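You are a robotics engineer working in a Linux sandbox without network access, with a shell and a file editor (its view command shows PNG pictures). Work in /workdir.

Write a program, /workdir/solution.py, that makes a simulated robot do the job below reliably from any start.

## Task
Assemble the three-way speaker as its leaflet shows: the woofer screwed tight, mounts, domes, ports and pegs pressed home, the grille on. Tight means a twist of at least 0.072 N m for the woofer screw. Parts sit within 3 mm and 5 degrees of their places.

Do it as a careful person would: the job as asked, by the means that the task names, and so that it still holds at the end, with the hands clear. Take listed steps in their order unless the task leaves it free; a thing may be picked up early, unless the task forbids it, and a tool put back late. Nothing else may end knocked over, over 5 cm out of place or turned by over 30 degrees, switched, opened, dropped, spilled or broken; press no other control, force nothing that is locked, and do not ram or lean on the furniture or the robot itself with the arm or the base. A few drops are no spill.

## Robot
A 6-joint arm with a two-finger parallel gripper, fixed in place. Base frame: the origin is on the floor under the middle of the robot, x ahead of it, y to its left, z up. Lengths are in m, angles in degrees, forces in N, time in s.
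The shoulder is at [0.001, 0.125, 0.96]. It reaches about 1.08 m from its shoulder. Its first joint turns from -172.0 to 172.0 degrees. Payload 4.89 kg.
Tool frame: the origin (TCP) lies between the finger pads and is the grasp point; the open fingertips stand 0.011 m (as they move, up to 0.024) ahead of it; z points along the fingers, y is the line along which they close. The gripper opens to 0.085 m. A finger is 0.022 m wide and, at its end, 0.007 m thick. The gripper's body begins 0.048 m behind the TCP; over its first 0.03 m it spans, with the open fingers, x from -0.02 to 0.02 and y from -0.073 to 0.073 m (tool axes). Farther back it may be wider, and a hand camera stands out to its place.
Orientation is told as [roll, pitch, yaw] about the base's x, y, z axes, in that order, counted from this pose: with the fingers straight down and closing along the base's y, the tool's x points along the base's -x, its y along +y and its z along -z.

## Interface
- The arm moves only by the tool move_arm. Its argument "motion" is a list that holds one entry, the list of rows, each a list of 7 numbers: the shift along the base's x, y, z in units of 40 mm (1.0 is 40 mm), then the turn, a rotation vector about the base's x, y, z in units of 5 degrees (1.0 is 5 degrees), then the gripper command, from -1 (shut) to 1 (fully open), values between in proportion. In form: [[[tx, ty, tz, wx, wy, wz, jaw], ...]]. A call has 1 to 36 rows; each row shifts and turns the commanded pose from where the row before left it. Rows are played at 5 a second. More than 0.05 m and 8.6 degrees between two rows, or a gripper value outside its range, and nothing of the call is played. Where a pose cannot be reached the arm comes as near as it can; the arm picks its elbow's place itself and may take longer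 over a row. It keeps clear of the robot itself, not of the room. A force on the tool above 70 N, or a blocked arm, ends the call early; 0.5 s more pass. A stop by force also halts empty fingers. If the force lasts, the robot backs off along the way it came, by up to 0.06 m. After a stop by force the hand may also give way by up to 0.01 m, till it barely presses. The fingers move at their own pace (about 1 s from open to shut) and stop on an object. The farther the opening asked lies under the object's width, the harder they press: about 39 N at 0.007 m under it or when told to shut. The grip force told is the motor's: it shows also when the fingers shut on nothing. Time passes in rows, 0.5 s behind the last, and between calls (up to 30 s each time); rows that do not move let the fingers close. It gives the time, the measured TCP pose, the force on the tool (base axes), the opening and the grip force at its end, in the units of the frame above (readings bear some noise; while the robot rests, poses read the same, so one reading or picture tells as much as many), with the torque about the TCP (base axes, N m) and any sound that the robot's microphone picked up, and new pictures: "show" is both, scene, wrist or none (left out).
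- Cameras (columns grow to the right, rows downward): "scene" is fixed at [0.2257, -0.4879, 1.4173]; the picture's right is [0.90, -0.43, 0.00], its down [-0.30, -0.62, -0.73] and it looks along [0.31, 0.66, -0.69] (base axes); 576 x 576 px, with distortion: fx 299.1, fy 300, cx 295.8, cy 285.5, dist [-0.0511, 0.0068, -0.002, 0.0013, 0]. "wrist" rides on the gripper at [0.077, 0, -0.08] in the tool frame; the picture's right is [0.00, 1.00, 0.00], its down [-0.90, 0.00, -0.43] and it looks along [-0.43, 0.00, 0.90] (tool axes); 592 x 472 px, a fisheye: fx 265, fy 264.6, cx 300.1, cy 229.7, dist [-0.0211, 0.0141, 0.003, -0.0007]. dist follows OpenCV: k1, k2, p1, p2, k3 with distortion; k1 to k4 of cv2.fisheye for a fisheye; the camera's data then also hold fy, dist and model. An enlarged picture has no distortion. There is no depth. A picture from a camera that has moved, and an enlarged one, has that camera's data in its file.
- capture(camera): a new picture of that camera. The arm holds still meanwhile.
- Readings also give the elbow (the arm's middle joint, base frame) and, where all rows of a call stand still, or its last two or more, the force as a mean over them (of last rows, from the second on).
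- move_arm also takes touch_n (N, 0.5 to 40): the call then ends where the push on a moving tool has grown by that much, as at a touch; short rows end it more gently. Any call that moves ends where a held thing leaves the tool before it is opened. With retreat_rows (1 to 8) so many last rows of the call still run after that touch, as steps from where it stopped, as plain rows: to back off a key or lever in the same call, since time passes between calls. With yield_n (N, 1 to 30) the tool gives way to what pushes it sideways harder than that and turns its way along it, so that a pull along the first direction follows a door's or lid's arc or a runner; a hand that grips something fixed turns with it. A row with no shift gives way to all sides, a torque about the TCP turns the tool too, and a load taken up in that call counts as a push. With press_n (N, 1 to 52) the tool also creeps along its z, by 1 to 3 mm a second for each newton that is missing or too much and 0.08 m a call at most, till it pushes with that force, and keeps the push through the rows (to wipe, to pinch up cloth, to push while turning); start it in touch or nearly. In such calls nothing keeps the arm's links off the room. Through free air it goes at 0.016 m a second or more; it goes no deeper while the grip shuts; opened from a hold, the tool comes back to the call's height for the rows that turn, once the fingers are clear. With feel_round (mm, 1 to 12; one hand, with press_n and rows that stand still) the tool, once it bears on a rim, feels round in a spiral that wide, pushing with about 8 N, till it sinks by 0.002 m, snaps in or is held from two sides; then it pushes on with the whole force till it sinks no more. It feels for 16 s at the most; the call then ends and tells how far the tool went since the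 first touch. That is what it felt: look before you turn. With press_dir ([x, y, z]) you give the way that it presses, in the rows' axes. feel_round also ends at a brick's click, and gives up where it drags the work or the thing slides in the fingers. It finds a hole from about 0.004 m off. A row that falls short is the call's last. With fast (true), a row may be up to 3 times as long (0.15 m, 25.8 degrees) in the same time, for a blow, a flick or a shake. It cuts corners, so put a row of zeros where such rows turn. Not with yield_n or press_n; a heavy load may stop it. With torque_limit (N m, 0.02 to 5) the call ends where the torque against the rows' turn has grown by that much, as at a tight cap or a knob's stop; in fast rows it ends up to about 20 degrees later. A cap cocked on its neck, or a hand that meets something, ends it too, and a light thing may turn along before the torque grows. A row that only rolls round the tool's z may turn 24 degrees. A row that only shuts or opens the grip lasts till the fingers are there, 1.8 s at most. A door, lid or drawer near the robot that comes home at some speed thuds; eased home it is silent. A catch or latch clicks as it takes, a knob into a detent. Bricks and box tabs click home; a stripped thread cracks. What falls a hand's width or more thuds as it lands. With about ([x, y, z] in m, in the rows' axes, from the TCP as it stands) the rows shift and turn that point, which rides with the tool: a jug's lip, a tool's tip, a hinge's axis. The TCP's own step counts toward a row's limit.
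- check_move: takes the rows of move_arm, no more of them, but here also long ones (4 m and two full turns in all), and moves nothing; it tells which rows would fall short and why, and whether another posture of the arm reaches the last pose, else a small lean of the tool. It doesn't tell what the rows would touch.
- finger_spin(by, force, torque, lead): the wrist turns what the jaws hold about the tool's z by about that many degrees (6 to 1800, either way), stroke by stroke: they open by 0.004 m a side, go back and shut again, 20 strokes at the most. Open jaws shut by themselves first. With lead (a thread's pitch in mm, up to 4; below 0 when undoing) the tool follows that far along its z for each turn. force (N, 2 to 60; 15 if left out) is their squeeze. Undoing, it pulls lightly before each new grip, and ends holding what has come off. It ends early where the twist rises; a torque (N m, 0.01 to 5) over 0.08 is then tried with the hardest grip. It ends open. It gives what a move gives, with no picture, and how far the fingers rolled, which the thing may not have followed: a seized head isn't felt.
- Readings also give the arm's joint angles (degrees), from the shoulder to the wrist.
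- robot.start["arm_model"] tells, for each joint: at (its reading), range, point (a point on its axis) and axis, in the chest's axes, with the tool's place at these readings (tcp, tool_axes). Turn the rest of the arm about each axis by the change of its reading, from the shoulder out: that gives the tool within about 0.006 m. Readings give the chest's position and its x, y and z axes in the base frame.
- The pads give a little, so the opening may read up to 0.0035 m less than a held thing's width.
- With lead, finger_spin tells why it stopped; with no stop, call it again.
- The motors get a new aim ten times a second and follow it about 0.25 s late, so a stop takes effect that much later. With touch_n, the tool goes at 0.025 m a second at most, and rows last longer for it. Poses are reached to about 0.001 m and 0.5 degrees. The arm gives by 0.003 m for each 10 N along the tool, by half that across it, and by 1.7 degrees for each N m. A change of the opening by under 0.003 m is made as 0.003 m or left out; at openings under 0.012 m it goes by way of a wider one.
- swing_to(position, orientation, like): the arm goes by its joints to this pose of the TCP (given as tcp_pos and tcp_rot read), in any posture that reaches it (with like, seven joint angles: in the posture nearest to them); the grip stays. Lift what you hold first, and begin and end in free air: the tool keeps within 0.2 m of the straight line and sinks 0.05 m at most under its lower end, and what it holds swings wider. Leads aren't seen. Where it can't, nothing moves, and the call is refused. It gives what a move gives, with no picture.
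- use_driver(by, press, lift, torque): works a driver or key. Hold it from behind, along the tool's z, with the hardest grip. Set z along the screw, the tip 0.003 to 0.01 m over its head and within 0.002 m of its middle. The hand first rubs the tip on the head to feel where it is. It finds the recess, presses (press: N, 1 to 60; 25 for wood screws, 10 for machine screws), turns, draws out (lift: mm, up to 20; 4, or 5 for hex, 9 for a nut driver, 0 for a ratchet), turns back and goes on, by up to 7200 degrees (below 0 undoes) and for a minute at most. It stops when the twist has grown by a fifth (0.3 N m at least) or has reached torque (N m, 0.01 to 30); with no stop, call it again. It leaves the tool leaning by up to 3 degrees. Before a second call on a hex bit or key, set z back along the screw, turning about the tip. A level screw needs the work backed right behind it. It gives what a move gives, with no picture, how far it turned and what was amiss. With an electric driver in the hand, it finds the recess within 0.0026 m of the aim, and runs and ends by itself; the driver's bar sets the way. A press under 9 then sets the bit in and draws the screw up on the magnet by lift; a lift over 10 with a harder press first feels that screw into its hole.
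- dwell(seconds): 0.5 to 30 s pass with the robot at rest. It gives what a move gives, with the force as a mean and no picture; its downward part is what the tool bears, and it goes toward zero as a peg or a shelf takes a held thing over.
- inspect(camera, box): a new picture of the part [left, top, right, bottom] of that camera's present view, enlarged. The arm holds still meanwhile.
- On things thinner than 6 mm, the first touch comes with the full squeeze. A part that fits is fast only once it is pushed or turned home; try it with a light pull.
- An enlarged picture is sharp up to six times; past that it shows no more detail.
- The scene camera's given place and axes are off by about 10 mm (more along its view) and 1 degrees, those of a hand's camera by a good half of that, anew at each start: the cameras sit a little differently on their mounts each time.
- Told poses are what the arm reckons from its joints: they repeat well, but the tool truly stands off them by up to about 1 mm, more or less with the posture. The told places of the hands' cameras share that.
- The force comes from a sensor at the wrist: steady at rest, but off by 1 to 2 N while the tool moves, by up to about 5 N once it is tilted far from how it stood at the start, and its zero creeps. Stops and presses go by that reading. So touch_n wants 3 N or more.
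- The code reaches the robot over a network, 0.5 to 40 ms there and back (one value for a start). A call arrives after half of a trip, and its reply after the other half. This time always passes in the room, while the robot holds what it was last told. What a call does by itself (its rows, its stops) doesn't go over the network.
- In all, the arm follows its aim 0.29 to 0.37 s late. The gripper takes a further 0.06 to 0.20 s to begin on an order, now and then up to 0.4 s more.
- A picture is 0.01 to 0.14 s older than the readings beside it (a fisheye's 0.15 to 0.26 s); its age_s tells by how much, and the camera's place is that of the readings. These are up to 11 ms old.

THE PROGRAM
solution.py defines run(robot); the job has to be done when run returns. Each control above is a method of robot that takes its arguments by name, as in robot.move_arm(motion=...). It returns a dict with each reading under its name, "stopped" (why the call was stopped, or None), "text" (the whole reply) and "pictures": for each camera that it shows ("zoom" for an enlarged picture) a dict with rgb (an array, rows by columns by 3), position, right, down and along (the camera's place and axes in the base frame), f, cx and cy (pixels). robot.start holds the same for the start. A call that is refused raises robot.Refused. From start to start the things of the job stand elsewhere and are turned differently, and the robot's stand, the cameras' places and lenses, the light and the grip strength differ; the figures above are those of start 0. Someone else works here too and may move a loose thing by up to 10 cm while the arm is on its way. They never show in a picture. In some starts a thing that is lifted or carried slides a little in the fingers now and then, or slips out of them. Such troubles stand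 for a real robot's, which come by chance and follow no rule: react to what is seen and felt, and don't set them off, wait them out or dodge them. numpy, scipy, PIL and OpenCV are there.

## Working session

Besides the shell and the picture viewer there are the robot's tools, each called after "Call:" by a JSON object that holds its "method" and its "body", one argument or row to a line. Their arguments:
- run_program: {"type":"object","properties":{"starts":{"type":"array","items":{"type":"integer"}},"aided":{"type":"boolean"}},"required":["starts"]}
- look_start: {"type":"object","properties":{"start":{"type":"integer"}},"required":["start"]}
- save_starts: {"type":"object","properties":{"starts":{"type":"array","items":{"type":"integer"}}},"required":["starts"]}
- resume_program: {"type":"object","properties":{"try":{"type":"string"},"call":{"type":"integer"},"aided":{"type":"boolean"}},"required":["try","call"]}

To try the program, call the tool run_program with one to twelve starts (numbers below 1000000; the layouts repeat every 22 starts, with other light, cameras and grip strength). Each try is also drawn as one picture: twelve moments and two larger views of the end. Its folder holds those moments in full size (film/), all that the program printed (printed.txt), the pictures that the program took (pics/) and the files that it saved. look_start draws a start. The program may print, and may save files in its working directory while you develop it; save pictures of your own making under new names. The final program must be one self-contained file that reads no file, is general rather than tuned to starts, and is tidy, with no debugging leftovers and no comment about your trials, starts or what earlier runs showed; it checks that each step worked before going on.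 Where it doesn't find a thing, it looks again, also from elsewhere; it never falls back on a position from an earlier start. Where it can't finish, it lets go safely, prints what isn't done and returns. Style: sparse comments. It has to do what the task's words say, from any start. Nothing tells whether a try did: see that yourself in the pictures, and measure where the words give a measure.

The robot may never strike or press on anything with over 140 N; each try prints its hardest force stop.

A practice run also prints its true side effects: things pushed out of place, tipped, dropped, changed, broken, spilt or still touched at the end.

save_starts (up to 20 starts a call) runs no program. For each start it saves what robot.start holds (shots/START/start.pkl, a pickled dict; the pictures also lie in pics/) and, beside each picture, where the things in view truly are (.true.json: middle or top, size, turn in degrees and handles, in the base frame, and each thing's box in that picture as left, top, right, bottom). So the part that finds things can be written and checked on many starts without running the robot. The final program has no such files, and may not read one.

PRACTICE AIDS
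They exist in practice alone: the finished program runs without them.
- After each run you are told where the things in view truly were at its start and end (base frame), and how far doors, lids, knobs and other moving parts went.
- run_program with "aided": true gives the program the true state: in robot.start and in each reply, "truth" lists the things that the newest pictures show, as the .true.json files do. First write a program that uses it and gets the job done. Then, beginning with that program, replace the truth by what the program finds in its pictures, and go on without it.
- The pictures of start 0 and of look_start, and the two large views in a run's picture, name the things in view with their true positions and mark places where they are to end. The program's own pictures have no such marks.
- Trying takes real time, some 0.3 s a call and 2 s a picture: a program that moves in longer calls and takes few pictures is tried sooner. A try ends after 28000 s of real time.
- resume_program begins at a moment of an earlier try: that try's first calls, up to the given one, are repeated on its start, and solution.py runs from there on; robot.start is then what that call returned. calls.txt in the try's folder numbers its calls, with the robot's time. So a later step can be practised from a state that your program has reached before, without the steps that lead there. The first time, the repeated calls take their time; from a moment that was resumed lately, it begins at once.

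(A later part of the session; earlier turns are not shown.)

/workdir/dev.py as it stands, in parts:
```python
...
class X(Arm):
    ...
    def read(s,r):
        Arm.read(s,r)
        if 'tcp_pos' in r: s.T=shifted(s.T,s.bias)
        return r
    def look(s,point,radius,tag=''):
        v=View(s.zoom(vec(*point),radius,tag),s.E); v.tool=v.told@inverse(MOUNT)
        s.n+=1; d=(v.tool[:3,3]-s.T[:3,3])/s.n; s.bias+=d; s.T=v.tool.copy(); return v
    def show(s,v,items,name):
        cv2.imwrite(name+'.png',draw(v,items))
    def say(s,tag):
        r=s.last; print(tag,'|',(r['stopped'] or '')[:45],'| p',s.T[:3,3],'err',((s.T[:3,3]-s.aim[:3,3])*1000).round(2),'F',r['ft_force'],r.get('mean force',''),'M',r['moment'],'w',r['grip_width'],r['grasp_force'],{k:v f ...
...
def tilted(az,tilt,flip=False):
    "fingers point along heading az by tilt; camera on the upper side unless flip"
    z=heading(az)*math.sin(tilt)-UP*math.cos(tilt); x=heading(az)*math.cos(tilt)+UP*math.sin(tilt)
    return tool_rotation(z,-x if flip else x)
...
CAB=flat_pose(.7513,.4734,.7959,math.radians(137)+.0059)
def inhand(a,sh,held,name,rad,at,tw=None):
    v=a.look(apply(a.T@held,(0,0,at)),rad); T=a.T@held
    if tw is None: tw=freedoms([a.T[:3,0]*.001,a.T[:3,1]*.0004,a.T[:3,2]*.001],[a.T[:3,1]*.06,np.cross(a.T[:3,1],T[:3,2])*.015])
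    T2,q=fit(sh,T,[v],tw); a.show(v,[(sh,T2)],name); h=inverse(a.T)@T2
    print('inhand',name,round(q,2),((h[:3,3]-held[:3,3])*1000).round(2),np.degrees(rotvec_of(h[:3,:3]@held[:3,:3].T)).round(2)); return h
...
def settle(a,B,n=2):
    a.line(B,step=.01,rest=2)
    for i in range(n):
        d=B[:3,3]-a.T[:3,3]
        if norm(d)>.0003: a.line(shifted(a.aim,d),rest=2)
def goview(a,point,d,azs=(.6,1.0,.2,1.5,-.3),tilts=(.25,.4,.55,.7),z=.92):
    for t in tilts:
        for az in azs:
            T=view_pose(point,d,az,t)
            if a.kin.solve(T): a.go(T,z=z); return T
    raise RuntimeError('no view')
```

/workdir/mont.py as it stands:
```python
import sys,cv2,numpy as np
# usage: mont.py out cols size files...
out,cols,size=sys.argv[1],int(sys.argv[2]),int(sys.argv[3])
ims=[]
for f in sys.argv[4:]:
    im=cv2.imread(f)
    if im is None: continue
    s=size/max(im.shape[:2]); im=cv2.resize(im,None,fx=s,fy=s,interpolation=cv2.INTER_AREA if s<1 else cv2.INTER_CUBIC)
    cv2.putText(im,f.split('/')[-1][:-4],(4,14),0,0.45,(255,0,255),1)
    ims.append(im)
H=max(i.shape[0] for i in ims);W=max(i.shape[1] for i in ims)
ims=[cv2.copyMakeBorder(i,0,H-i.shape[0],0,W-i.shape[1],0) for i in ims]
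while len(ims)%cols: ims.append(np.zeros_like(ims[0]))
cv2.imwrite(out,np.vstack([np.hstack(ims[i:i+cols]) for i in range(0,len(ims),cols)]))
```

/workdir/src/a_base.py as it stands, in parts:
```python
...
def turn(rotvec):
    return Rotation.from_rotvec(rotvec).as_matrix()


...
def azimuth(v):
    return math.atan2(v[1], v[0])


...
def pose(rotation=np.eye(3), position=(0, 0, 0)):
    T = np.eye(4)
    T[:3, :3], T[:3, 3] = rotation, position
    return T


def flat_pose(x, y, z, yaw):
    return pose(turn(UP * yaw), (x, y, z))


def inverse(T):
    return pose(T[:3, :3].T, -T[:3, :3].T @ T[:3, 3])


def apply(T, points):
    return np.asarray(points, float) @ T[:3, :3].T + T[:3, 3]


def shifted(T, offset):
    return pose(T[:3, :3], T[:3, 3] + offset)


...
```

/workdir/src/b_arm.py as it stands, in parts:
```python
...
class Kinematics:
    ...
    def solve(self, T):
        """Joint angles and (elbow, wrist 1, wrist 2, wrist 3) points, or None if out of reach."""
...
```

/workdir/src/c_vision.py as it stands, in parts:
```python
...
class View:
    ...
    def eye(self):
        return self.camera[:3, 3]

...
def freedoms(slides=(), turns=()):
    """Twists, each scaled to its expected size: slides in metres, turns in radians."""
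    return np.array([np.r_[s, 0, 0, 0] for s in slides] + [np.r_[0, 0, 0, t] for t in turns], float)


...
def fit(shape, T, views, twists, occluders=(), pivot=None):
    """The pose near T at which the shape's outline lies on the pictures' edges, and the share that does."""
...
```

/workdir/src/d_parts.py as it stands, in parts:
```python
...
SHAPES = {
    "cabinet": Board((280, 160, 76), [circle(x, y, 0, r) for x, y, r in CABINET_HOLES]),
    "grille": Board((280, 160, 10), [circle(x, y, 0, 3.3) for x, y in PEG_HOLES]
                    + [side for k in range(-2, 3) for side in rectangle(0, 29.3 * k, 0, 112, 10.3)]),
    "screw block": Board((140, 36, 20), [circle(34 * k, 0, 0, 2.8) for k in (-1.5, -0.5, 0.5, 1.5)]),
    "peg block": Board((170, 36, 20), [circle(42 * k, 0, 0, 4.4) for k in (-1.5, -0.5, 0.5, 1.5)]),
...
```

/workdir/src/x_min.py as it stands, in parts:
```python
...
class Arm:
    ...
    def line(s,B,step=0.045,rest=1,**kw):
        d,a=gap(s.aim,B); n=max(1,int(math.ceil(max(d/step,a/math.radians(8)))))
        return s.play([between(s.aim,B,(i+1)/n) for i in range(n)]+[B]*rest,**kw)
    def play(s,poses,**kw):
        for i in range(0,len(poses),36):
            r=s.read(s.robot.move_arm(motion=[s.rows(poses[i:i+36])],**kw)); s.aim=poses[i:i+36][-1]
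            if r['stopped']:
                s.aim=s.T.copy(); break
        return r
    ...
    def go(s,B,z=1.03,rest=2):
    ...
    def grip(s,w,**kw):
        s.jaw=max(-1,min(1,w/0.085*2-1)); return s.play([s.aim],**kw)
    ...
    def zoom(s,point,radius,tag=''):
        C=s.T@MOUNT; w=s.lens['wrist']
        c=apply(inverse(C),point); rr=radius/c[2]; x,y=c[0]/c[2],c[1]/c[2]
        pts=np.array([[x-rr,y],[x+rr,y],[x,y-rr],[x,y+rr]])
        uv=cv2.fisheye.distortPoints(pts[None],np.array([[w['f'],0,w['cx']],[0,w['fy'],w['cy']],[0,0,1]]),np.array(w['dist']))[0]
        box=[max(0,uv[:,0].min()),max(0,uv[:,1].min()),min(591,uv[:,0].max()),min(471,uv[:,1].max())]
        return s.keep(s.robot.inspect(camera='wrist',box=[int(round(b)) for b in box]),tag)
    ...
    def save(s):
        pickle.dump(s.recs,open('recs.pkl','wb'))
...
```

View /workdir/v/a.png

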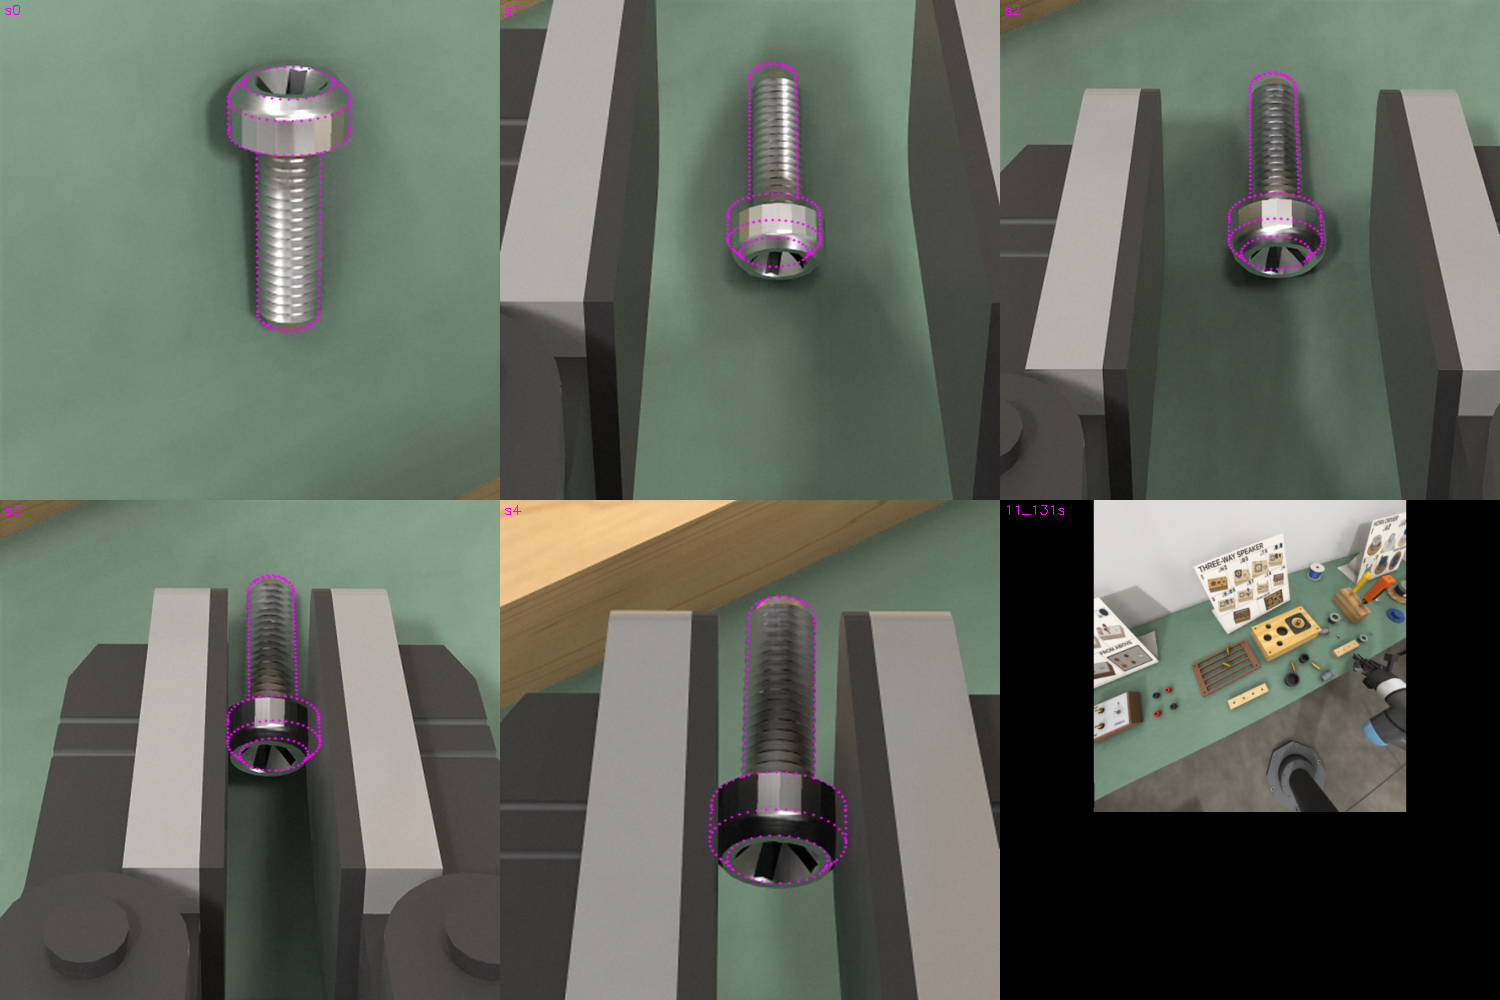

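```bash
cd /workdir && tail -1 runs/011_start1/calls.txt; cat > solution.py <<'E'
import sys
sys.path.insert(0,'/workdir')
from dev import *
def run(robot):
    a=X(robot); sh=SHAPES['screw']; held=pickle.load(open('/workdir/held.pkl','rb'))
    hole=apply(CAB,(-.025,.037,0)); print('hole',hole)
    def tool(z,az):
        T=flat_pose(hole[0],hole[1],z,0)@inverse(held); d=az-azimuth(T[:3,0]); return flat_pose(hole[0],hole[1],z,d)@inverse(held)
    top=hole[2]+.004
    for az in (3.6,3.0,4.2,2.5):
        if a.kin.solve(tool(top+.03,az)): break
    a.go(tool(top+.03,az),z=.9); a.say('hover')
    held=inhand(a,sh,held,'s4',.018,.01,freedoms([a.T[:3,0]*.0005,a.T[:3,1]*.0005,a.T[:3,2]*.0005],[a.T[:3,1]*.03,a.T[:3,0]*.03]))
    settle(a,tool(top+.002,az)); a.say('near')
    v=a.look(hole+UP*.008,.018); a.show(v,[(sh,a.T@held),(SHAPES['cabinet'],CAB)],'s5')
    for dz in(.001,.004,.008):
        a.line(shifted(a.aim,UP*(top-dz-(a.T@held)[2,3])),step=.001,touch_n=4); a.say(f'in {dz}'); print('tip',((a.T@held)[:3,3]-hole)*1000)
        v=a.look(hole+UP*.008,.018); a.show(v,[(sh,a.T@held)],f's6_{dz}')
        if a.last['stopped']: break
    a.grip(.02); a.say('open')
    v=a.look(hole+UP*.008,.018); a.show(v,[(sh,a.T@held)],f's7')
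    a.line(shifted(a.aim,UP*.03))
    vs=[]
    for az in(3.6,2.2):
        goview(a,hole+UP*.01,.15,(az,az+.3,az-.3,az-3.1),(.5,.4,.3,.2),z=.88); vs.append(a.look(hole+UP*.01,.02,'s'))
    S,q=fit(sh,pose(position=hole-UP*.003),vs,freedoms(np.eye(3)*[.0005,.0005,.003],[vec(.03,0,0),vec(0,.03,0)]),[(SHAPES['cabinet'],shifted(CAB,UP*.004))]); print(q,(S[:3,3]-hole)*1000,S[:3,2]); a.show(vs[0],[(sh,S)],'s8');a.show(vs[1],[(sh,S)],'s9')
    a.save()
E
```

```text
99 131.3 s inspect
```

Call:
{"method": "resume_program", "body": {
  "try": "011_start1",
  "call": 99
}}

```text
start 1: the program ran to its end; ended at 168 s after 26 calls; force stops 0; side effects: none; picture: runs/012_start1/film.png
truly, at the start (base frame, m): three-way cabinet middle [0.752, 0.473, 0.758], turned 137.0 degrees; square woofer middle [1.019, 0.371, 0.753], turned 147.0 degrees; slatted grille middle [0.511, 0.683, 0.725], turned -41.0 degrees; midrange mount middle [0.548, 0.387, 0.74], turned 99.0 degrees; dome midrange middle [0.946, 0.244, 0.739], turned -128.0 degrees; tweeter mount middle [0.663, 0.355, 0.735], turned -49.0 degrees; dome tweeter middle [0.875, 0.086, 0.734], turned -113.0 degrees; bass port middle [0.619, 0.242, 0.736], turned 142.0 degrees; bass port middle [0.848, 0.285, 0.736], turned 117.0 degrees; grille peg middle [0.516, 0.679, 0.737], turned -155.0 degrees; grille peg middle [0.584, 0.704, 0.737], turned -146.0 degrees; grille peg middle [0.615, 0.392, 0.727], turned -149.0 degrees; grille peg middle [0.651, 0.291, 0.727], turned 68.0 degrees; screw block middle [0.788, 0.166, 0.73], turned -45.0 degrees
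truly, at the end (base frame, m): three-way cabinet middle [0.752, 0.473, 0.758], turned 137.0 degrees; square woofer middle [0.798, 0.432, 0.785], turned -133.0 degrees; slatted grille middle [0.511, 0.683, 0.725], turned -41.0 degrees; woofer screw middle [0.745, 0.429, 0.799], turned -179.0 degrees; midrange mount middle [0.548, 0.387, 0.74], turned 99.0 degrees; dome midrange middle [0.946, 0.244, 0.739], turned -128.0 degrees; tweeter mount middle [0.663, 0.355, 0.735], turned -49.0 degrees; dome tweeter middle [0.875, 0.086, 0.734], turned -113.0 degrees; bass port middle [0.619, 0.242, 0.736], turned 142.0 degrees; bass port middle [0.848, 0.285, 0.736], turned 117.0 degrees; grille peg middle [0.516, 0.679, 0.737], turned -155.0 degrees; grille peg middle [0.584, 0.704, 0.737], turned -146.0 degrees; grille peg middle [0.615, 0.392, 0.727], turned -149.0 degrees; grille peg middle [0.651, 0.291, 0.727], turned 68.0 degrees; screw block middle [0.788, 0.166, 0.73], turned -45.0 degrees; leaflet middle [0.895, 0.7, 0.853], turned -36.0 degrees
hole [0.7446 0.4292 0.7959]
hover |  | p [0.7299 0.4227 0.866 ] err [-0.55 -0.03 -0.11] F [-0.6, -0.6, 0.7] [-0.48, -0.45, 0.38] M [0.09, -0.03, 0.05] w 0.0088 27.1 {}
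inhand s4 0.72 [-0.51 -0.18 -0.02] [ 1.68 -1.02 -0.  ]
near |  | p [0.7311 0.4217 0.8378] err [ 0.56 -0.24 -0.25] F [-0.2, -0.9, 0.8] [-0.31, -0.48, 0.66] M [0.12, 0.02, 0.05] w 0.0088 26.5 {}
in 0.001 |  | p [0.7309 0.4217 0.8359] err [ 0.44 -0.31  0.45] F [-0.6, -0.8, 0.4]  M [0.12, -0.06, 0.04] w 0.0088 27.0 {}
tip [-0.249  -0.2664  3.6766]
in 0.004 |  | p [0.7311 0.422  0.8321] err [0.58 0.06 0.38] F [-0.5, -0.3, 0.1]  M [0.09, -0.06, 0.01] w 0.0088 26.6 {}
tip [-0.1067  0.1029 -0.1135]
in 0.008 |  | p [0.7311 0.4219 0.8286] err [ 0.59 -0.06  0.55] F [-0.4, -0.7, 0.3]  M [0.13, -0.04, 0.04] w 0.0088 27.1 {}
tip [-0.1008 -0.0194 -3.6504]
open |  | p [0.7311 0.4219 0.8286] err [ 0.56 -0.08  0.53] F [-0.5, -0.7, 0.4] [-0.51, -0.64, 0.47] M [0.14, -0.06, 0.04] w 0.0195 0.1 {}
0.7565217391304347 [-0.4021 -0.3195 -7.5615] [ 0.0021 -0.0022  1.    ]
```

```bash
cd /workdir && python3 mont.py v/a.png 4 400 runs/012_start1/s*.png; tail -1 runs/012_start1/calls.txt
```

```text
125 168.2 s inspect
```

View /workdir/v/a.png

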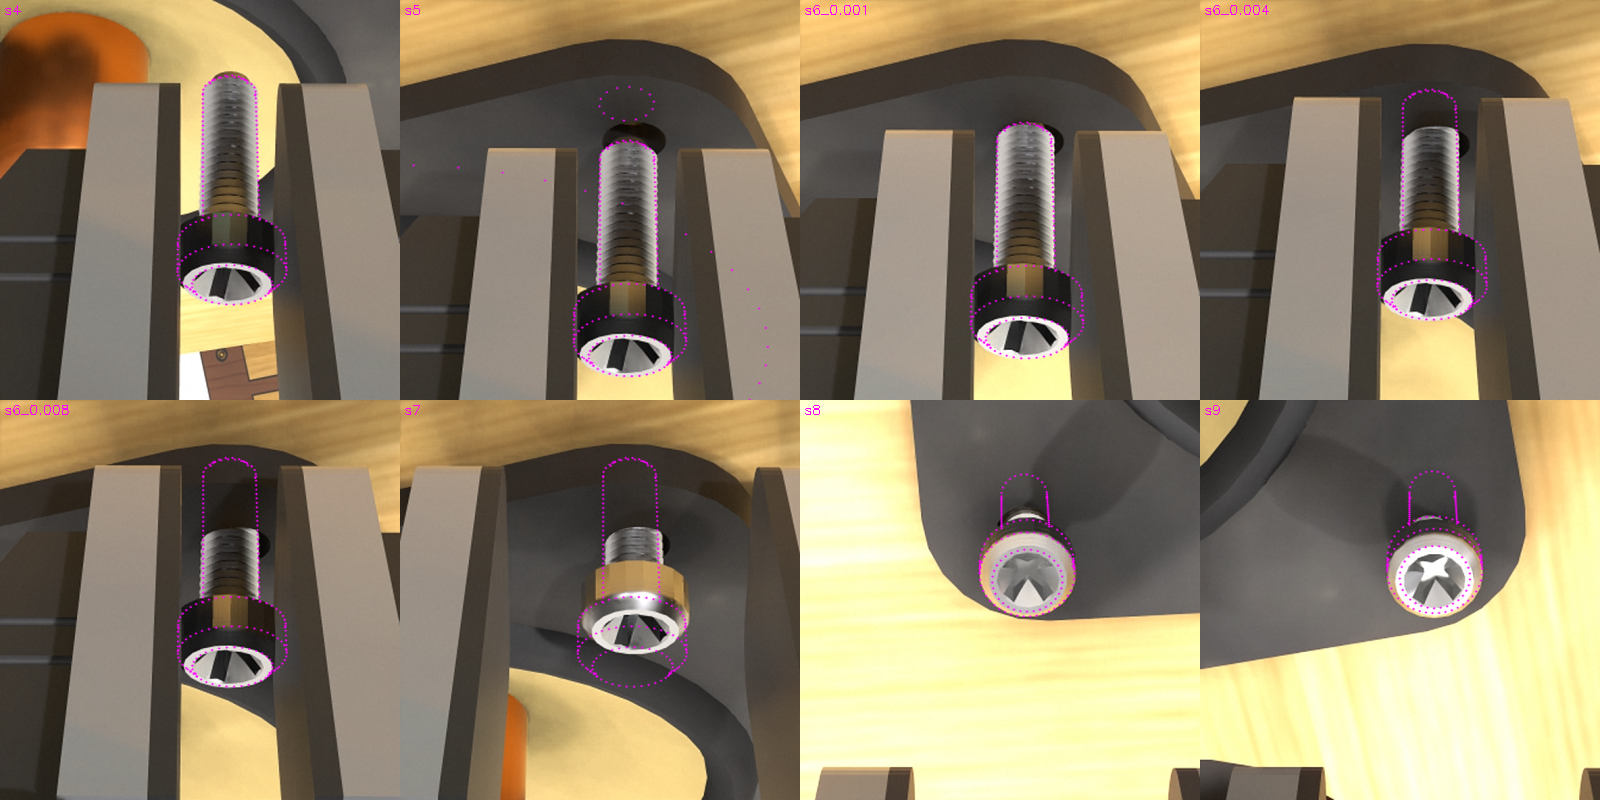

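```bash
cd /workdir && cat > solution.py <<'E'
import sys
sys.path.insert(0,'/workdir')
from dev import *
def run(robot):
    a=X(robot); sh=SHAPES['screw']
    hole=apply(CAB,(-.025,.037,0)); S=pose(position=hole+vec(-.0004,-.0003,-.00756))
    R=tilted(azimuth(a.T[:3,0]),0)
    G=pose(R,S[:3,3]+UP*(.0168+.0244)-R[:,1]*.0007)
    a.line(shifted(G,UP*.02)); a.grip(.018); settle(a,G); a.say('at')
    v=a.look(hole+UP*.008,.018); a.show(v,[(sh,S)],f's0')
    for i in range(3):
        r=a.read(robot.finger_spin(by=1800,lead=.8,torque=.1,force=20)); a.aim=a.T.copy(); a.jaw=r['grip_width']/.085*2-1; a.say('spin'); print(r['text'][:900]); print('tip above face',a.T[2,3]-.0244-hole[2]-.004)
        v=a.look(hole+UP*.008,.018); a.show(v,[(sh,S)],f's{i+1}')
        if 'no stop' not in r['text'] and i>0: break
    a.line(shifted(a.aim,UP*.03))
    vs=[]
    for az in(3.6,2.2):
        goview(a,hole+UP*.01,.15,(az,az+.3,az-.3,az-3.1),(.5,.4,.3,.2),z=.88); vs.append(a.look(hole+UP*.01,.02,'s'))
    S,q=fit(sh,pose(position=hole-UP*.011),vs,freedoms(np.eye(3)*[.0005,.0005,.003],[vec(.01,0,0),vec(0,.01,0)]),[(SHAPES['cabinet'],shifted(CAB,UP*.004))]); print(q,(S[:3,3]-hole)*1000,S[:3,2]); a.show(vs[0],[(sh,S)],'s8');a.show(vs[1],[(sh,S)],'s9')
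    a.save()
E
```

```text
(no output)
```

Call:
{"method": "resume_program", "body": {
  "try": "012_start1",
  "call": 125
}}

```text
start 1: the program ran to its end; ended at 316 s after 20 calls; force stops 0; side effects: none; picture: runs/013_start1/film.png
truly, at the start (base frame, m): three-way cabinet middle [0.752, 0.473, 0.758], turned 137.0 degrees; square woofer middle [1.019, 0.371, 0.753], turned 147.0 degrees; slatted grille middle [0.511, 0.683, 0.725], turned -41.0 degrees; midrange mount middle [0.548, 0.387, 0.74], turned 99.0 degrees; dome midrange middle [0.946, 0.244, 0.739], turned -128.0 degrees; tweeter mount middle [0.663, 0.355, 0.735], turned -49.0 degrees; dome tweeter middle [0.875, 0.086, 0.734], turned -113.0 degrees; bass port middle [0.619, 0.242, 0.736], turned 142.0 degrees; bass port middle [0.848, 0.285, 0.736], turned 117.0 degrees; grille peg middle [0.516, 0.679, 0.737], turned -155.0 degrees; grille peg middle [0.584, 0.704, 0.737], turned -146.0 degrees; grille peg middle [0.615, 0.392, 0.727], turned -149.0 degrees; grille peg middle [0.651, 0.291, 0.727], turned 68.0 degrees; screw block middle [0.788, 0.166, 0.73], turned -45.0 degrees
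truly, at the end (base frame, m): three-way cabinet middle [0.752, 0.473, 0.758], turned 137.0 degrees; square woofer middle [0.798, 0.432, 0.785], turned -133.0 degrees; slatted grille middle [0.511, 0.683, 0.725], turned -41.0 degrees; woofer screw middle [0.745, 0.429, 0.794], turned -60.0 degrees; midrange mount middle [0.548, 0.387, 0.74], turned 99.0 degrees; dome midrange middle [0.946, 0.244, 0.739], turned -128.0 degrees; tweeter mount middle [0.663, 0.355, 0.735], turned -49.0 degrees; dome tweeter middle [0.875, 0.086, 0.734], turned -113.0 degrees; bass port middle [0.619, 0.242, 0.736], turned 142.0 degrees; bass port middle [0.848, 0.285, 0.736], turned 117.0 degrees; grille peg middle [0.516, 0.679, 0.737], turned -155.0 degrees; grille peg middle [0.584, 0.704, 0.737], turned -146.0 degrees; grille peg middle [0.615, 0.392, 0.727], turned -149.0 degrees; grille peg middle [0.651, 0.291, 0.727], turned 68.0 degrees; screw block middle [0.788, 0.166, 0.73], turned -45.0 degrees; leaflet middle [0.895, 0.7, 0.853], turned -36.0 degrees
at |  | p [0.745  0.4286 0.8295] err [ 0.16 -0.18  0.37] F [0.0, 0.3, 0.1] [-0.07, 0.2, -0.1] M [-0.04, -0.01, 0.0] w 0.0195 0.1 {}
spin |  | p [0.7441 0.4292 0.8271] err [0. 0. 0.] F [-0.3, 0.2, -0.1] [-0.06, 0.35, -0.07] M [-0.03, -0.05, -0.01] w 0.0147 0.1 {'fingers rolled': 1150.0, 'strokes': 7}
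time: 240.3
tcp_pos: [0.7447, 0.4292, 0.8269]
tcp_rot: [0.0, -0.5, -124.0]
ft_force: [-0.3, 0.2, -0.1]
mean force: [-0.06, 0.35, -0.07]
moment: [-0.03, -0.05, -0.01]
grip_width: 0.0147
grasp_force: 0.1
joint angles: [22.6, 52.4, 0.0, 60.0, 112.0, 90.3, 146.6]
elbow: [0.3679, 0.1361, 1.2192]
chest position: [-0.0, 0.0, 0.96]
chest axes: [[1.0, 0.0, 0.0], [0.0, 1.0, 0.0], [0.0, 0.0, 1.0]]
fingers rolled: 1150.0
strokes: 7
tip above face 0.002766932140071513
spin |  | p [0.7442 0.4286 0.8247] err [0. 0. 0.] F [-0.3, 0.4, 0.5] [-0.23, 0.19, 0.24] M [-0.06, -0.03, 0.0] w 0.0144 0.1 {'fingers rolled': 900.0, 'strokes': 6}
time: 302.1
tcp_pos: [0.7448, 0.4288, 0.8245]
tcp_rot: [-0.4, -0.3, -123.7]
ft_force: [-0.3, 0.4, 0.5]
mean force: [-0.23, 0.19, 0.24]
moment: [-0.06, -0.03, 0.0]
grip_width: 0.0144
grasp_force: 0.1
joint angles: [22.5, 52.5, 0.0, 60.3, 112.3, 89.9, 146.1]
elbow: [0.369, 0.1349, 1.2192]
chest position: [-0.0, 0.0, 0.96]
chest axes: [[1.0, 0.0, 0.0], [0.0, 1.0, 0.0], [0.0, 0.0, 1.0]]
fingers rolled: 900.0
strokes: 6
tip above face 0.00036485319159318755
0.6826086956521739 [ -0.1462  -0.3401 -11.9727] [ 0.0023 -0.0006  1.    ]
```

```bash
cd /workdir && python3 mont.py v/a.png 3 400 runs/013_start1/s*.png; tail -22 runs/013_start1/calls.txt; cat runs/013_start1/printed.txt | tail -5
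```

```text
124 168.2 s move_arm
125 168.2 s inspect
126 168.2 s inspect
127 169.3 s move_arm
128 170.3 s move_arm
129 172.0 s move_arm
130 173.3 s move_arm
131 174.6 s move_arm
132 174.7 s inspect
133 240.3 s finger_spin
134 240.3 s inspect
135 302.1 s finger_spin
136 302.1 s inspect
137 303.3 s move_arm
138 304.2 s move_arm
139 305.3 s move_arm
140 306.7 s move_arm
141 306.7 s inspect
142 307.6 s move_arm
143 314.8 s move_arm
144 316.1 s move_arm
145 316.2 s inspect
chest axes: [[1.0, 0.0, 0.0], [0.0, 1.0, 0.0], [0.0, 0.0, 1.0]]
fingers rolled: 900.0
strokes: 6
tip above face 0.00036485319159318755
0.6826086956521739 [ -0.1462  -0.3401 -11.9727] [ 0.0023 -0.0006  1.    ]
```

View /workdir/v/a.png

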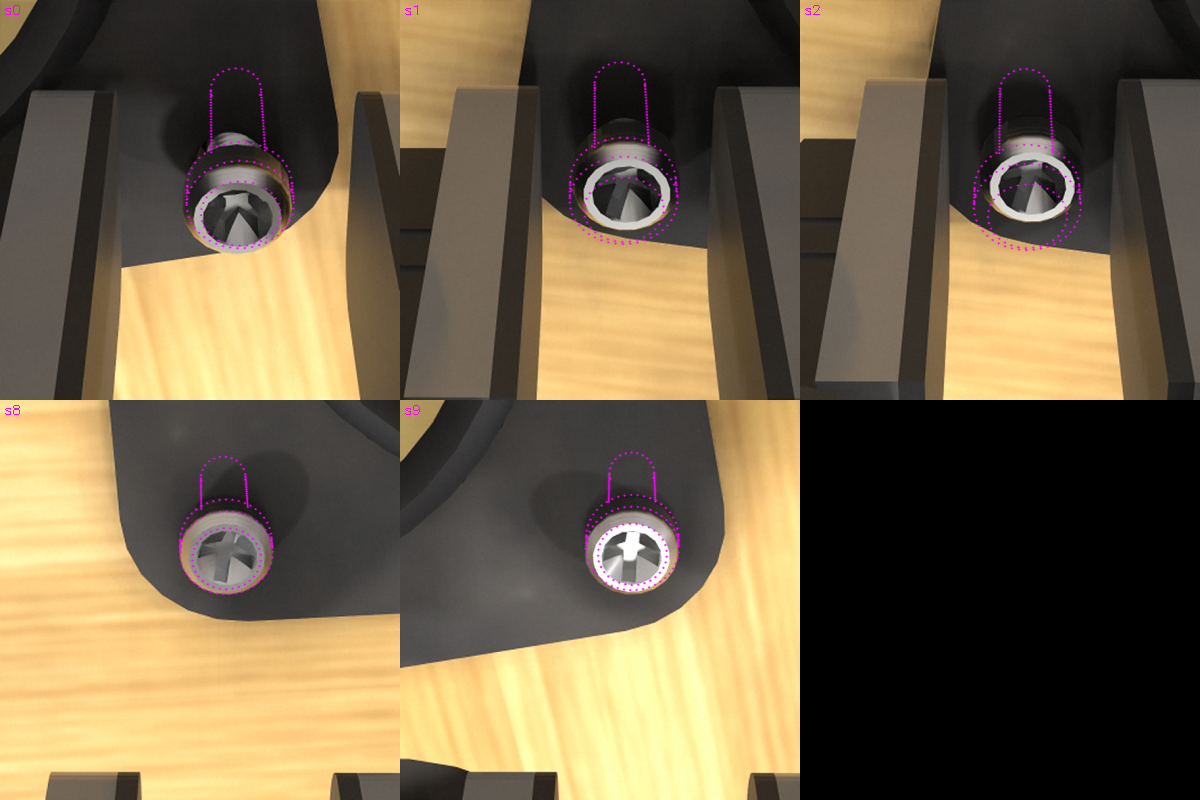

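```bash
cd /workdir && cat > solution.py <<'E'
import sys
sys.path.insert(0,'/workdir')
from dev import *
def run(robot):
    a=X(robot); sh=SHAPES['screw']
    hole=apply(CAB,(-.025,.037,0)); S=pose(position=hole+vec(-.0004,-.0003,-.012))
    for i in range(2):
        r=a.read(robot.finger_spin(by=360,lead=.8,torque=.1,force=20)); a.aim=a.T.copy(); a.jaw=r['grip_width']/.085*2-1; a.say('spin'); print(r['text'][:200],'...',r['text'][-300:]); print('tip above face',a.T[2,3]-.0244-hole[2]-.004)
        v=a.look(hole+UP*.008,.018); a.show(v,[(sh,S)],f's{i+1}')
E
```

```text
(no output)
```

Call:
{"method": "resume_program", "body": {
  "try": "013_start1",
  "call": 135
}}

```text
start 1: the program ran to its end; ended at 380 s after 5 calls; force stops 0; side effects: none; picture: runs/014_start1/film.png
truly, at the start (base frame, m): three-way cabinet middle [0.752, 0.473, 0.758], turned 137.0 degrees; square woofer middle [1.019, 0.371, 0.753], turned 147.0 degrees; slatted grille middle [0.511, 0.683, 0.725], turned -41.0 degrees; midrange mount middle [0.548, 0.387, 0.74], turned 99.0 degrees; dome midrange middle [0.946, 0.244, 0.739], turned -128.0 degrees; tweeter mount middle [0.663, 0.355, 0.735], turned -49.0 degrees; dome tweeter middle [0.875, 0.086, 0.734], turned -113.0 degrees; bass port middle [0.619, 0.242, 0.736], turned 142.0 degrees; bass port middle [0.848, 0.285, 0.736], turned 117.0 degrees; grille peg middle [0.516, 0.679, 0.737], turned -155.0 degrees; grille peg middle [0.584, 0.704, 0.737], turned -146.0 degrees; grille peg middle [0.615, 0.392, 0.727], turned -149.0 degrees; grille peg middle [0.651, 0.291, 0.727], turned 68.0 degrees; screw block middle [0.788, 0.166, 0.73], turned -45.0 degrees
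truly, at the end (base frame, m): three-way cabinet middle [0.752, 0.473, 0.758], turned 137.0 degrees; square woofer middle [0.797, 0.432, 0.785], turned -133.0 degrees; slatted grille middle [0.511, 0.683, 0.725], turned -41.0 degrees; woofer screw middle [0.85, 0.202, 0.723], turned -73.0 degrees; woofer screw middle [0.935, 0.03, 0.723], turned -42.0 degrees; woofer screw middle [0.745, 0.429, 0.794], turned 163.0 degrees; midrange mount middle [0.548, 0.387, 0.74], turned 99.0 degrees; dome midrange middle [0.946, 0.244, 0.739], turned -128.0 degrees; tweeter mount middle [0.663, 0.355, 0.735], turned -49.0 degrees; dome tweeter middle [0.875, 0.086, 0.734], turned -113.0 degrees; bass port middle [0.619, 0.242, 0.736], turned 142.0 degrees; bass port middle [0.848, 0.285, 0.736], turned 117.0 degrees; grille peg middle [0.516, 0.679, 0.737], turned -155.0 degrees; grille peg middle [0.584, 0.704, 0.737], turned -146.0 degrees; grille peg middle [0.615, 0.392, 0.727], turned -149.0 degrees; grille peg middle [0.651, 0.291, 0.727], turned 68.0 degrees
spin | the twist at the wrist rose to the torque ask | p [0.7453 0.4299 0.8247] err [0. 0. 0.] F [-0.2, 0.2, 0.3] [-0.11, 0.15, 0.38] M [-0.02, -0.03, 0.0] w 0.0147 0.0 {'fingers rolled': 249.0, 'strokes': 4}
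time: 339.5
tcp_pos: [0.7457, 0.4301, 0.8247]
tcp_rot: [0.2, 0.6, 41.1]
ft_force: [-0.2, 0.2, 0.3]
mean force: [-0.11, 0.15, 0.38]
moment: [-0.02, -0.03, 0.0]
grip_width: 0.0147
grasp_force: 0.0
joint ... 0147
grasp_force: 0.0
joint angles: [22.6, 52.8, 0.0, 59.6, 111.8, 90.0, -18.6]
elbow: [0.37, 0.1357, 1.217]
chest position: [-0.0, 0.0, 0.96]
chest axes: [[1.0, 0.0, 0.0], [0.0, 1.0, 0.0], [0.0, 0.0, 1.0]]
fingers rolled: 249.0
strokes: 4
stopped: the twist at the wrist rose to the torque asked for
tip above face 0.0003583596783712818
spin | the twist at the wrist rose to the torque ask | p [0.7438 0.4289 0.8246] err [0. 0. 0.] F [-0.2, 0.7, 0.2] [-0.21, 0.76, 0.29] M [-0.09, -0.03, 0.02] w 0.0147 0.0 {'fingers rolled': 177.0, 'strokes': 5}
time: 380.0
tcp_pos: [0.7442, 0.4292, 0.8245]
tcp_rot: [-0.5, 0.4, -0.7]
ft_force: [-0.2, 0.7, 0.2]
mean force: [-0.21, 0.76, 0.29]
moment: [-0.09, -0.03, 0.02]
grip_width: 0.0147
grasp_force: 0.0
joi ... 147
grasp_force: 0.0
joint angles: [22.7, 52.6, 0.0, 60.0, 112.0, 90.3, 23.4]
elbow: [0.3691, 0.137, 1.2179]
chest position: [-0.0, 0.0, 0.96]
chest axes: [[1.0, 0.0, 0.0], [0.0, 1.0, 0.0], [0.0, 0.0, 1.0]]
fingers rolled: 177.0
strokes: 5
stopped: the twist at the wrist rose to the torque asked for
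tip above face 0.00031279487255364904
```

```bash
cd /workdir && tail -6 runs/014_start1/calls.txt; cat > solution.py <<'E'
import sys
sys.path.insert(0,'/workdir')
from dev import *
def run(robot):
    a=X(robot); sh=SHAPES['screw']
    hole=apply(CAB,(-.025,.037,0))
    a.grip(0); a.say('shut'); a.line(a.aim,rest=3); a.say('rest')
    for i in range(14):
        B=a.aim@pose(turn(UP*math.radians(5))); a.line(B,rest=3)
        p=a.zoom(hole+UP*.008,.018)
        y=[t['yaw'] for t in p['truth'] if t['name']=='woofer screw' and t['centre'][2]>.78]
        print((i+1)*5,a.last['moment'],a.last['mean force'],y,a.last.get('sound'))
E
```

```text
135 302.1 s finger_spin
136 302.1 s inspect
137 339.5 s finger_spin
138 339.5 s inspect
139 380.0 s finger_spin
140 380.0 s inspect
```

Call:
{"method": "resume_program", "body": {
  "try": "014_start1",
  "call": 137,
  "aided": true
}}

```text
start 1: the program ran to its end; ended at 364 s after 31 calls; force stops 0; side effects: tw screw3 is still touched; picture: runs/015_start1/film.png
truly, at the start (base frame, m): three-way cabinet middle [0.752, 0.473, 0.758], turned 137.0 degrees; square woofer middle [1.019, 0.371, 0.753], turned 147.0 degrees; slatted grille middle [0.511, 0.683, 0.725], turned -41.0 degrees; midrange mount middle [0.548, 0.387, 0.74], turned 99.0 degrees; dome midrange middle [0.946, 0.244, 0.739], turned -128.0 degrees; tweeter mount middle [0.663, 0.355, 0.735], turned -49.0 degrees; dome tweeter middle [0.875, 0.086, 0.734], turned -113.0 degrees; bass port middle [0.619, 0.242, 0.736], turned 142.0 degrees; bass port middle [0.848, 0.285, 0.736], turned 117.0 degrees; grille peg middle [0.516, 0.679, 0.737], turned -155.0 degrees; grille peg middle [0.584, 0.704, 0.737], turned -146.0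 degrees; grille peg middle [0.615, 0.392, 0.727], turned -149.0 degrees; grille peg middle [0.651, 0.291, 0.727], turned 68.0 degrees; screw block middle [0.788, 0.166, 0.73], turned -45.0 degrees
truly, at the end (base frame, m): three-way cabinet middle [0.752, 0.473, 0.758], turned 137.0 degrees; square woofer middle [0.797, 0.432, 0.785], turned -133.0 degrees; slatted grille middle [0.511, 0.683, 0.725], turned -41.0 degrees; woofer screw middle [0.745, 0.429, 0.794], turned 163.0 degrees; midrange mount middle [0.548, 0.387, 0.74], turned 99.0 degrees; tweeter mount middle [0.663, 0.355, 0.735], turned -49.0 degrees; dome tweeter middle [0.875, 0.086, 0.734], turned -113.0 degrees; bass port middle [0.619, 0.242, 0.736], turned 142.0 degrees; bass port middle [0.848, 0.285, 0.736], turned 117.0 degrees; grille peg middle [0.516, 0.679, 0.737], turned -155.0 degrees; grille peg middle [0.584, 0.704, 0.737], turned -146.0 degrees; grille peg middle [0.615, 0.392, 0.727], turned -149.0 degrees; grille peg middle [0.651, 0.291, 0.727], turned 68.0 degrees; screw block middle [0.788, 0.166, 0.73], turned -45.0 degrees; leaflet middle [0.895, 0.7, 0.853], turned -36.0 degrees; peg block middle [0.424, 0.537, 0.73], turned -45.0 degrees
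shut |  | p [0.7453 0.4297 0.825 ] err [0. 0. 0.] F [-0.3, 0.0, 0.5] [-0.07, 0.22, 0.37] M [-0.01, -0.05, -0.01] w 0.0088 26.6 {}
rest |  | p [0.7453 0.4297 0.825 ] err [0. 0. 0.] F [0.2, 0.1, 0.2] [-0.16, 0.15, 0.36] M [-0.01, 0.03, 0.02] w 0.0088 26.6 {}
5 [-0.01, -0.08, 0.04] [-0.21, -0.07, 0.3] [165.0] None
10 [0.01, -0.07, 0.02] [-0.08, 0.09, 0.42] [165.0] None
15 [-0.07, -0.11, 0.05] [-0.36, 0.17, 0.25] [165.0] None
20 [-0.03, -0.1, 0.0] [-0.32, 0.18, 0.32] [165.0] None
25 [-0.06, -0.04, 0.01] [-0.11, 0.04, 0.06] [165.0] None
30 [0.01, -0.09, 0.02] [-1.11, -0.59, 0.08] [165.0] None
35 [-0.09, -0.07, 0.05] [-0.04, -1.32, -0.03] [164.0] None
40 [-0.09, -0.07, 0.05] [0.37, -2.28, 0.18] [164.0] None
45 [-0.15, -0.08, 0.05] [0.48, -2.25, 0.23] [164.0] None
50 [-0.09, -0.11, 0.01] [0.28, -2.38, 0.0] [164.0] None
55 [-0.16, -0.13, 0.03] [0.2, -2.6, 0.06] [164.0] None
60 [-0.09, -0.06, 0.04] [-0.23, -2.76, 0.4] [164.0] None
65 [-0.04, -0.03, 0.03] [-0.16, -2.48, 0.01] [163.0] None
70 [-0.08, -0.03, 0.03] [-2.3, -1.88, 0.63] [163.0] None
```

```bash
cd /workdir && cat > solution.py <<'E'
import sys
sys.path.insert(0,'/workdir')
from dev import *
def run(robot):
    a=X(robot); sh=SHAPES['screw']
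    hole=apply(CAB,(-.025,.037,0)); H=a.aim.copy()
    def yaw():
        p=a.zoom(hole+UP*.008,.018)
        return [t['yaw'] for t in p['truth'] if t['name']=='woofer screw' and t['centre'][2]>.78]
    for lim,step in((.05,3),(.07,3),(.09,3),(.12,3),(.07,8),(.12,8),(.16,8),(.07,-3),(.1,-3)):
        a.grip(0); m0=np.mean([a.line(a.aim,rest=0)['moment'][2] for i in range(3)])
        r=a.play([H@pose(turn(UP*math.radians(step*(i+1)))) for i in range(10)],torque_limit=lim)
        print(lim,step,'m0',round(m0,3),r['stopped'],r['moment'],r['ft_force'],yaw(),round(math.degrees(gap(H,a.T)[1]),1))
        a.grip(.016); a.line(H)
E
```

```text
(no output)
```

Call:
{"method": "resume_program", "body": {
  "try": "014_start1",
  "call": 137,
  "aided": true
}}

```text
start 1: the program ran to its end; ended at 425 s after 73 calls; force stops 0; side effects: none; picture: runs/016_start1/film.png
truly, at the start (base frame, m): three-way cabinet middle [0.752, 0.473, 0.758], turned 137.0 degrees; square woofer middle [1.019, 0.371, 0.753], turned 147.0 degrees; slatted grille middle [0.511, 0.683, 0.725], turned -41.0 degrees; midrange mount middle [0.548, 0.387, 0.74], turned 99.0 degrees; dome midrange middle [0.946, 0.244, 0.739], turned -128.0 degrees; tweeter mount middle [0.663, 0.355, 0.735], turned -49.0 degrees; dome tweeter middle [0.875, 0.086, 0.734], turned -113.0 degrees; bass port middle [0.619, 0.242, 0.736], turned 142.0 degrees; bass port middle [0.848, 0.285, 0.736], turned 117.0 degrees; grille peg middle [0.516, 0.679, 0.737], turned -155.0 degrees; grille peg middle [0.584, 0.704, 0.737], turned -146.0 degrees; grille peg middle [0.615, 0.392, 0.727], turned -149.0 degrees; grille peg middle [0.651, 0.291, 0.727], turned 68.0 degrees; screw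 block middle [0.788, 0.166, 0.73], turned -45.0 degrees
truly, at the end (base frame, m): three-way cabinet middle [0.752, 0.473, 0.758], turned 137.0 degrees; square woofer middle [0.797, 0.432, 0.785], turned -133.0 degrees; slatted grille middle [0.511, 0.683, 0.725], turned -41.0 degrees; woofer screw middle [0.977, 0.188, 0.723], turned -41.0 degrees; woofer screw middle [0.85, 0.202, 0.723], turned -73.0 degrees; woofer screw middle [0.745, 0.429, 0.794], turned -174.0 degrees; midrange mount middle [0.548, 0.387, 0.74], turned 99.0 degrees; dome midrange middle [0.946, 0.244, 0.739], turned -128.0 degrees; tweeter mount middle [0.663, 0.355, 0.735], turned -49.0 degrees; dome tweeter middle [0.875, 0.086, 0.734], turned -113.0 degrees; bass port middle [0.619, 0.242, 0.736], turned 142.0 degrees; bass port middle [0.848, 0.285, 0.736], turned 117.0 degrees; grille peg middle [0.516, 0.679, 0.737], turned -155.0 degrees; grille peg middle [0.584, 0.704, 0.737], turned -146.0 degrees; grille peg middle [0.615, 0.392, 0.727], turned -149.0 degrees; grille peg middle [0.651, 0.291, 0.727], turned 68.0 degrees
0.05 3 m0 0.02 stopped in row 2: the torque grew by the amount asked; the commanded pose is now the measured one [-0.05, -0.03, -0.03] [-0.2, 0.3, 0.1] [165.0] 0.4
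0.07 3 m0 0.003 stopped in row 2: the torque grew by the amount asked; the commanded pose is now the measured one [-0.01, -0.01, -0.04] [0.0, 0.2, 0.3] [165.0] 0.2
0.09 3 m0 0.0 stopped in row 3: the torque grew by the amount asked; the commanded pose is now the measured one [-0.02, -0.1, -0.02] [-0.6, 0.1, 0.6] [165.0] 1.4
0.12 3 m0 0.017 None [-0.07, -0.02, 0.06] [-1.2, -0.4, 0.6] [165.0] 29.6
0.07 8 m0 -0.007 stopped in row 2: the torque grew by the amount asked; the commanded pose is now the measured one [-0.1, -0.02, -0.01] [0.1, 0.1, 0.2] [165.0] 1.3
0.12 8 m0 0.013 None [-0.09, -0.03, 0.02] [-2.8, -4.0, 0.9] [164.0] 79.7
0.16 8 m0 0.003 None [-0.13, 0.0, 0.04] [-2.7, -3.5, 0.8] [164.0] 79.8
0.07 -3 m0 0.007 stopped in row 3: the torque grew by the amount asked; the commanded pose is now the measured one [-0.01, -0.03, 0.05] [-0.3, 0.3, 0.4] [164.0] 4.7
0.1 -3 m0 -0.003 None [-0.03, 0.1, -0.01] [-0.7, 3.1, -0.2] [-174.0] 29.4
```

```bash
cd /workdir && cat > solution.py <<'E'
import sys
sys.path.insert(0,'/workdir')
from dev import *
def run(robot):
    a=X(robot); sh=SHAPES['screw']
    hole=apply(CAB,(-.025,.037,0)); H=a.aim.copy()
    def yaw():
        p=a.zoom(hole+UP*.008,.018)
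        return [t['yaw'] for t in p['truth'] if t['name']=='woofer screw' and t['centre'][2]>.78]
    a.jaw=-.6
    for lim,step in((.03,3),(.05,3),(.05,3),(.07,3),(.07,3),(.09,3),(.07,8)):
        r=a.play([H@pose(turn(UP*math.radians(step*(i+1)))) for i in range(10)],torque_limit=lim)
        print('free',lim,step,(r['stopped'] or '')[:18],r['moment'],round(math.degrees(gap(H,a.T)[1]),1))
        a.line(H)
    m=[a.line(a.aim,rest=0)['moment'][2] for i in range(16)]; print('zero',np.mean(m),np.std(m))
    a.grip(0); m=[]
    for i in range(16):
        m.append(a.play([H@pose(turn(UP*math.radians(2*(i+1))))])['moment'][2])
    print(m,np.mean(m[3:]),yaw())
    a.grip(.016); a.line(H)
    for tq in(.13,.2):
        r=a.read(robot.finger_spin(by=180,lead=.8,torque=tq,force=60)); a.aim=a.T.copy(); a.jaw=r['grip_width']/.085*2-1; a.say('spin'); print(r['stopped'],r['time'],yaw())
E
```

```text
(no output)
```

Call:
{"method": "resume_program", "body": {
  "try": "014_start1",
  "call": 137,
  "aided": true
}}

```text
start 1: the program ran to its end; ended at 448 s after 55 calls; force stops 0; side effects: none; picture: runs/017_start1/film.png
truly, at the start (base frame, m): three-way cabinet middle [0.752, 0.473, 0.758], turned 137.0 degrees; square woofer middle [1.019, 0.371, 0.753], turned 147.0 degrees; slatted grille middle [0.511, 0.683, 0.725], turned -41.0 degrees; midrange mount middle [0.548, 0.387, 0.74], turned 99.0 degrees; dome midrange middle [0.946, 0.244, 0.739], turned -128.0 degrees; tweeter mount middle [0.663, 0.355, 0.735], turned -49.0 degrees; dome tweeter middle [0.875, 0.086, 0.734], turned -113.0 degrees; bass port middle [0.619, 0.242, 0.736], turned 142.0 degrees; bass port middle [0.848, 0.285, 0.736], turned 117.0 degrees; grille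 peg middle [0.516, 0.679, 0.737], turned -155.0 degrees; grille peg middle [0.584, 0.704, 0.737], turned -146.0 degrees; grille peg middle [0.615, 0.392, 0.727], turned -149.0 degrees; grille peg middle [0.651, 0.291, 0.727], turned 68.0 degrees; screw block middle [0.788, 0.166, 0.73], turned -45.0 degrees
truly, at the end (base frame, m): three-way cabinet middle [0.752, 0.473, 0.758], turned 137.0 degrees; square woofer middle [0.797, 0.432, 0.785], turned -133.0 degrees; slatted grille middle [0.511, 0.683, 0.725], turned -41.0 degrees; woofer screw middle [0.977, 0.188, 0.723], turned -41.0 degrees; woofer screw middle [0.85, 0.202, 0.723], turned -73.0 degrees; woofer screw middle [0.745, 0.429, 0.794], turned 161.0 degrees; midrange mount middle [0.548, 0.387, 0.74], turned 99.0 degrees; dome midrange middle [0.946, 0.244, 0.739], turned -128.0 degrees; tweeter mount middle [0.663, 0.355, 0.735], turned -49.0 degrees; dome tweeter middle [0.875, 0.086, 0.734], turned -113.0 degrees; bass port middle [0.619, 0.242, 0.736], turned 142.0 degrees; bass port middle [0.848, 0.285, 0.736], turned 117.0 degrees; grille peg middle [0.516, 0.679, 0.737], turned -155.0 degrees; grille peg middle [0.584, 0.704, 0.737], turned -146.0 degrees; grille peg middle [0.615, 0.392, 0.727], turned -149.0 degrees; grille peg middle [0.651, 0.291, 0.727], turned 68.0 degrees
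free 0.03 3  [-0.04, -0.09, 0.01] 30.1
free 0.05 3  [-0.08, -0.01, 0.01] 29.8
free 0.05 3  [-0.04, 0.01, 0.0] 30.1
free 0.07 3  [-0.09, -0.03, 0.0] 30.0
free 0.07 3  [-0.07, -0.08, 0.0] 30.0
free 0.09 3  [-0.1, -0.02, 0.01] 29.9
free 0.07 8  [-0.06, -0.02, -0.01] 80.1
zero -0.003125 0.004635124054434789
[0.09, 0.08, 0.08, 0.06, 0.07, 0.06, 0.04, 0.05, 0.03, 0.03, 0.01, 0.03, 0.04, 0.04, 0.07, 0.07] 0.04615384615384616 [164.0]
spin |  | p [0.7447 0.429  0.825 ] err [0. 0. 0.] F [-0.6, 0.7, 0.1] [-0.58, 0.77, 0.13] M [-0.1, -0.09, -0.01] w 0.0147 0.1 {'fingers rolled': 180.0, 'strokes': 3}
None 426.9 [162.0]
spin |  | p [0.7451 0.4293 0.8246] err [0. 0. 0.] F [0.1, 0.9, 0.6] [0.19, 0.67, 0.3] M [-0.12, -0.01, 0.01] w 0.0147 0.1 {'fingers rolled': 180.0, 'strokes': 3}
None 447.8 [161.0]
```

```bash
cd /workdir && ls v; python3 mont.py v/a.png 4 400 runs/003_start1/pics/0*_zoom.png
```

```text
a.png
b.png
c.png
scenes0.png
scenes1.png
scenes2.png
scenes3.png
```

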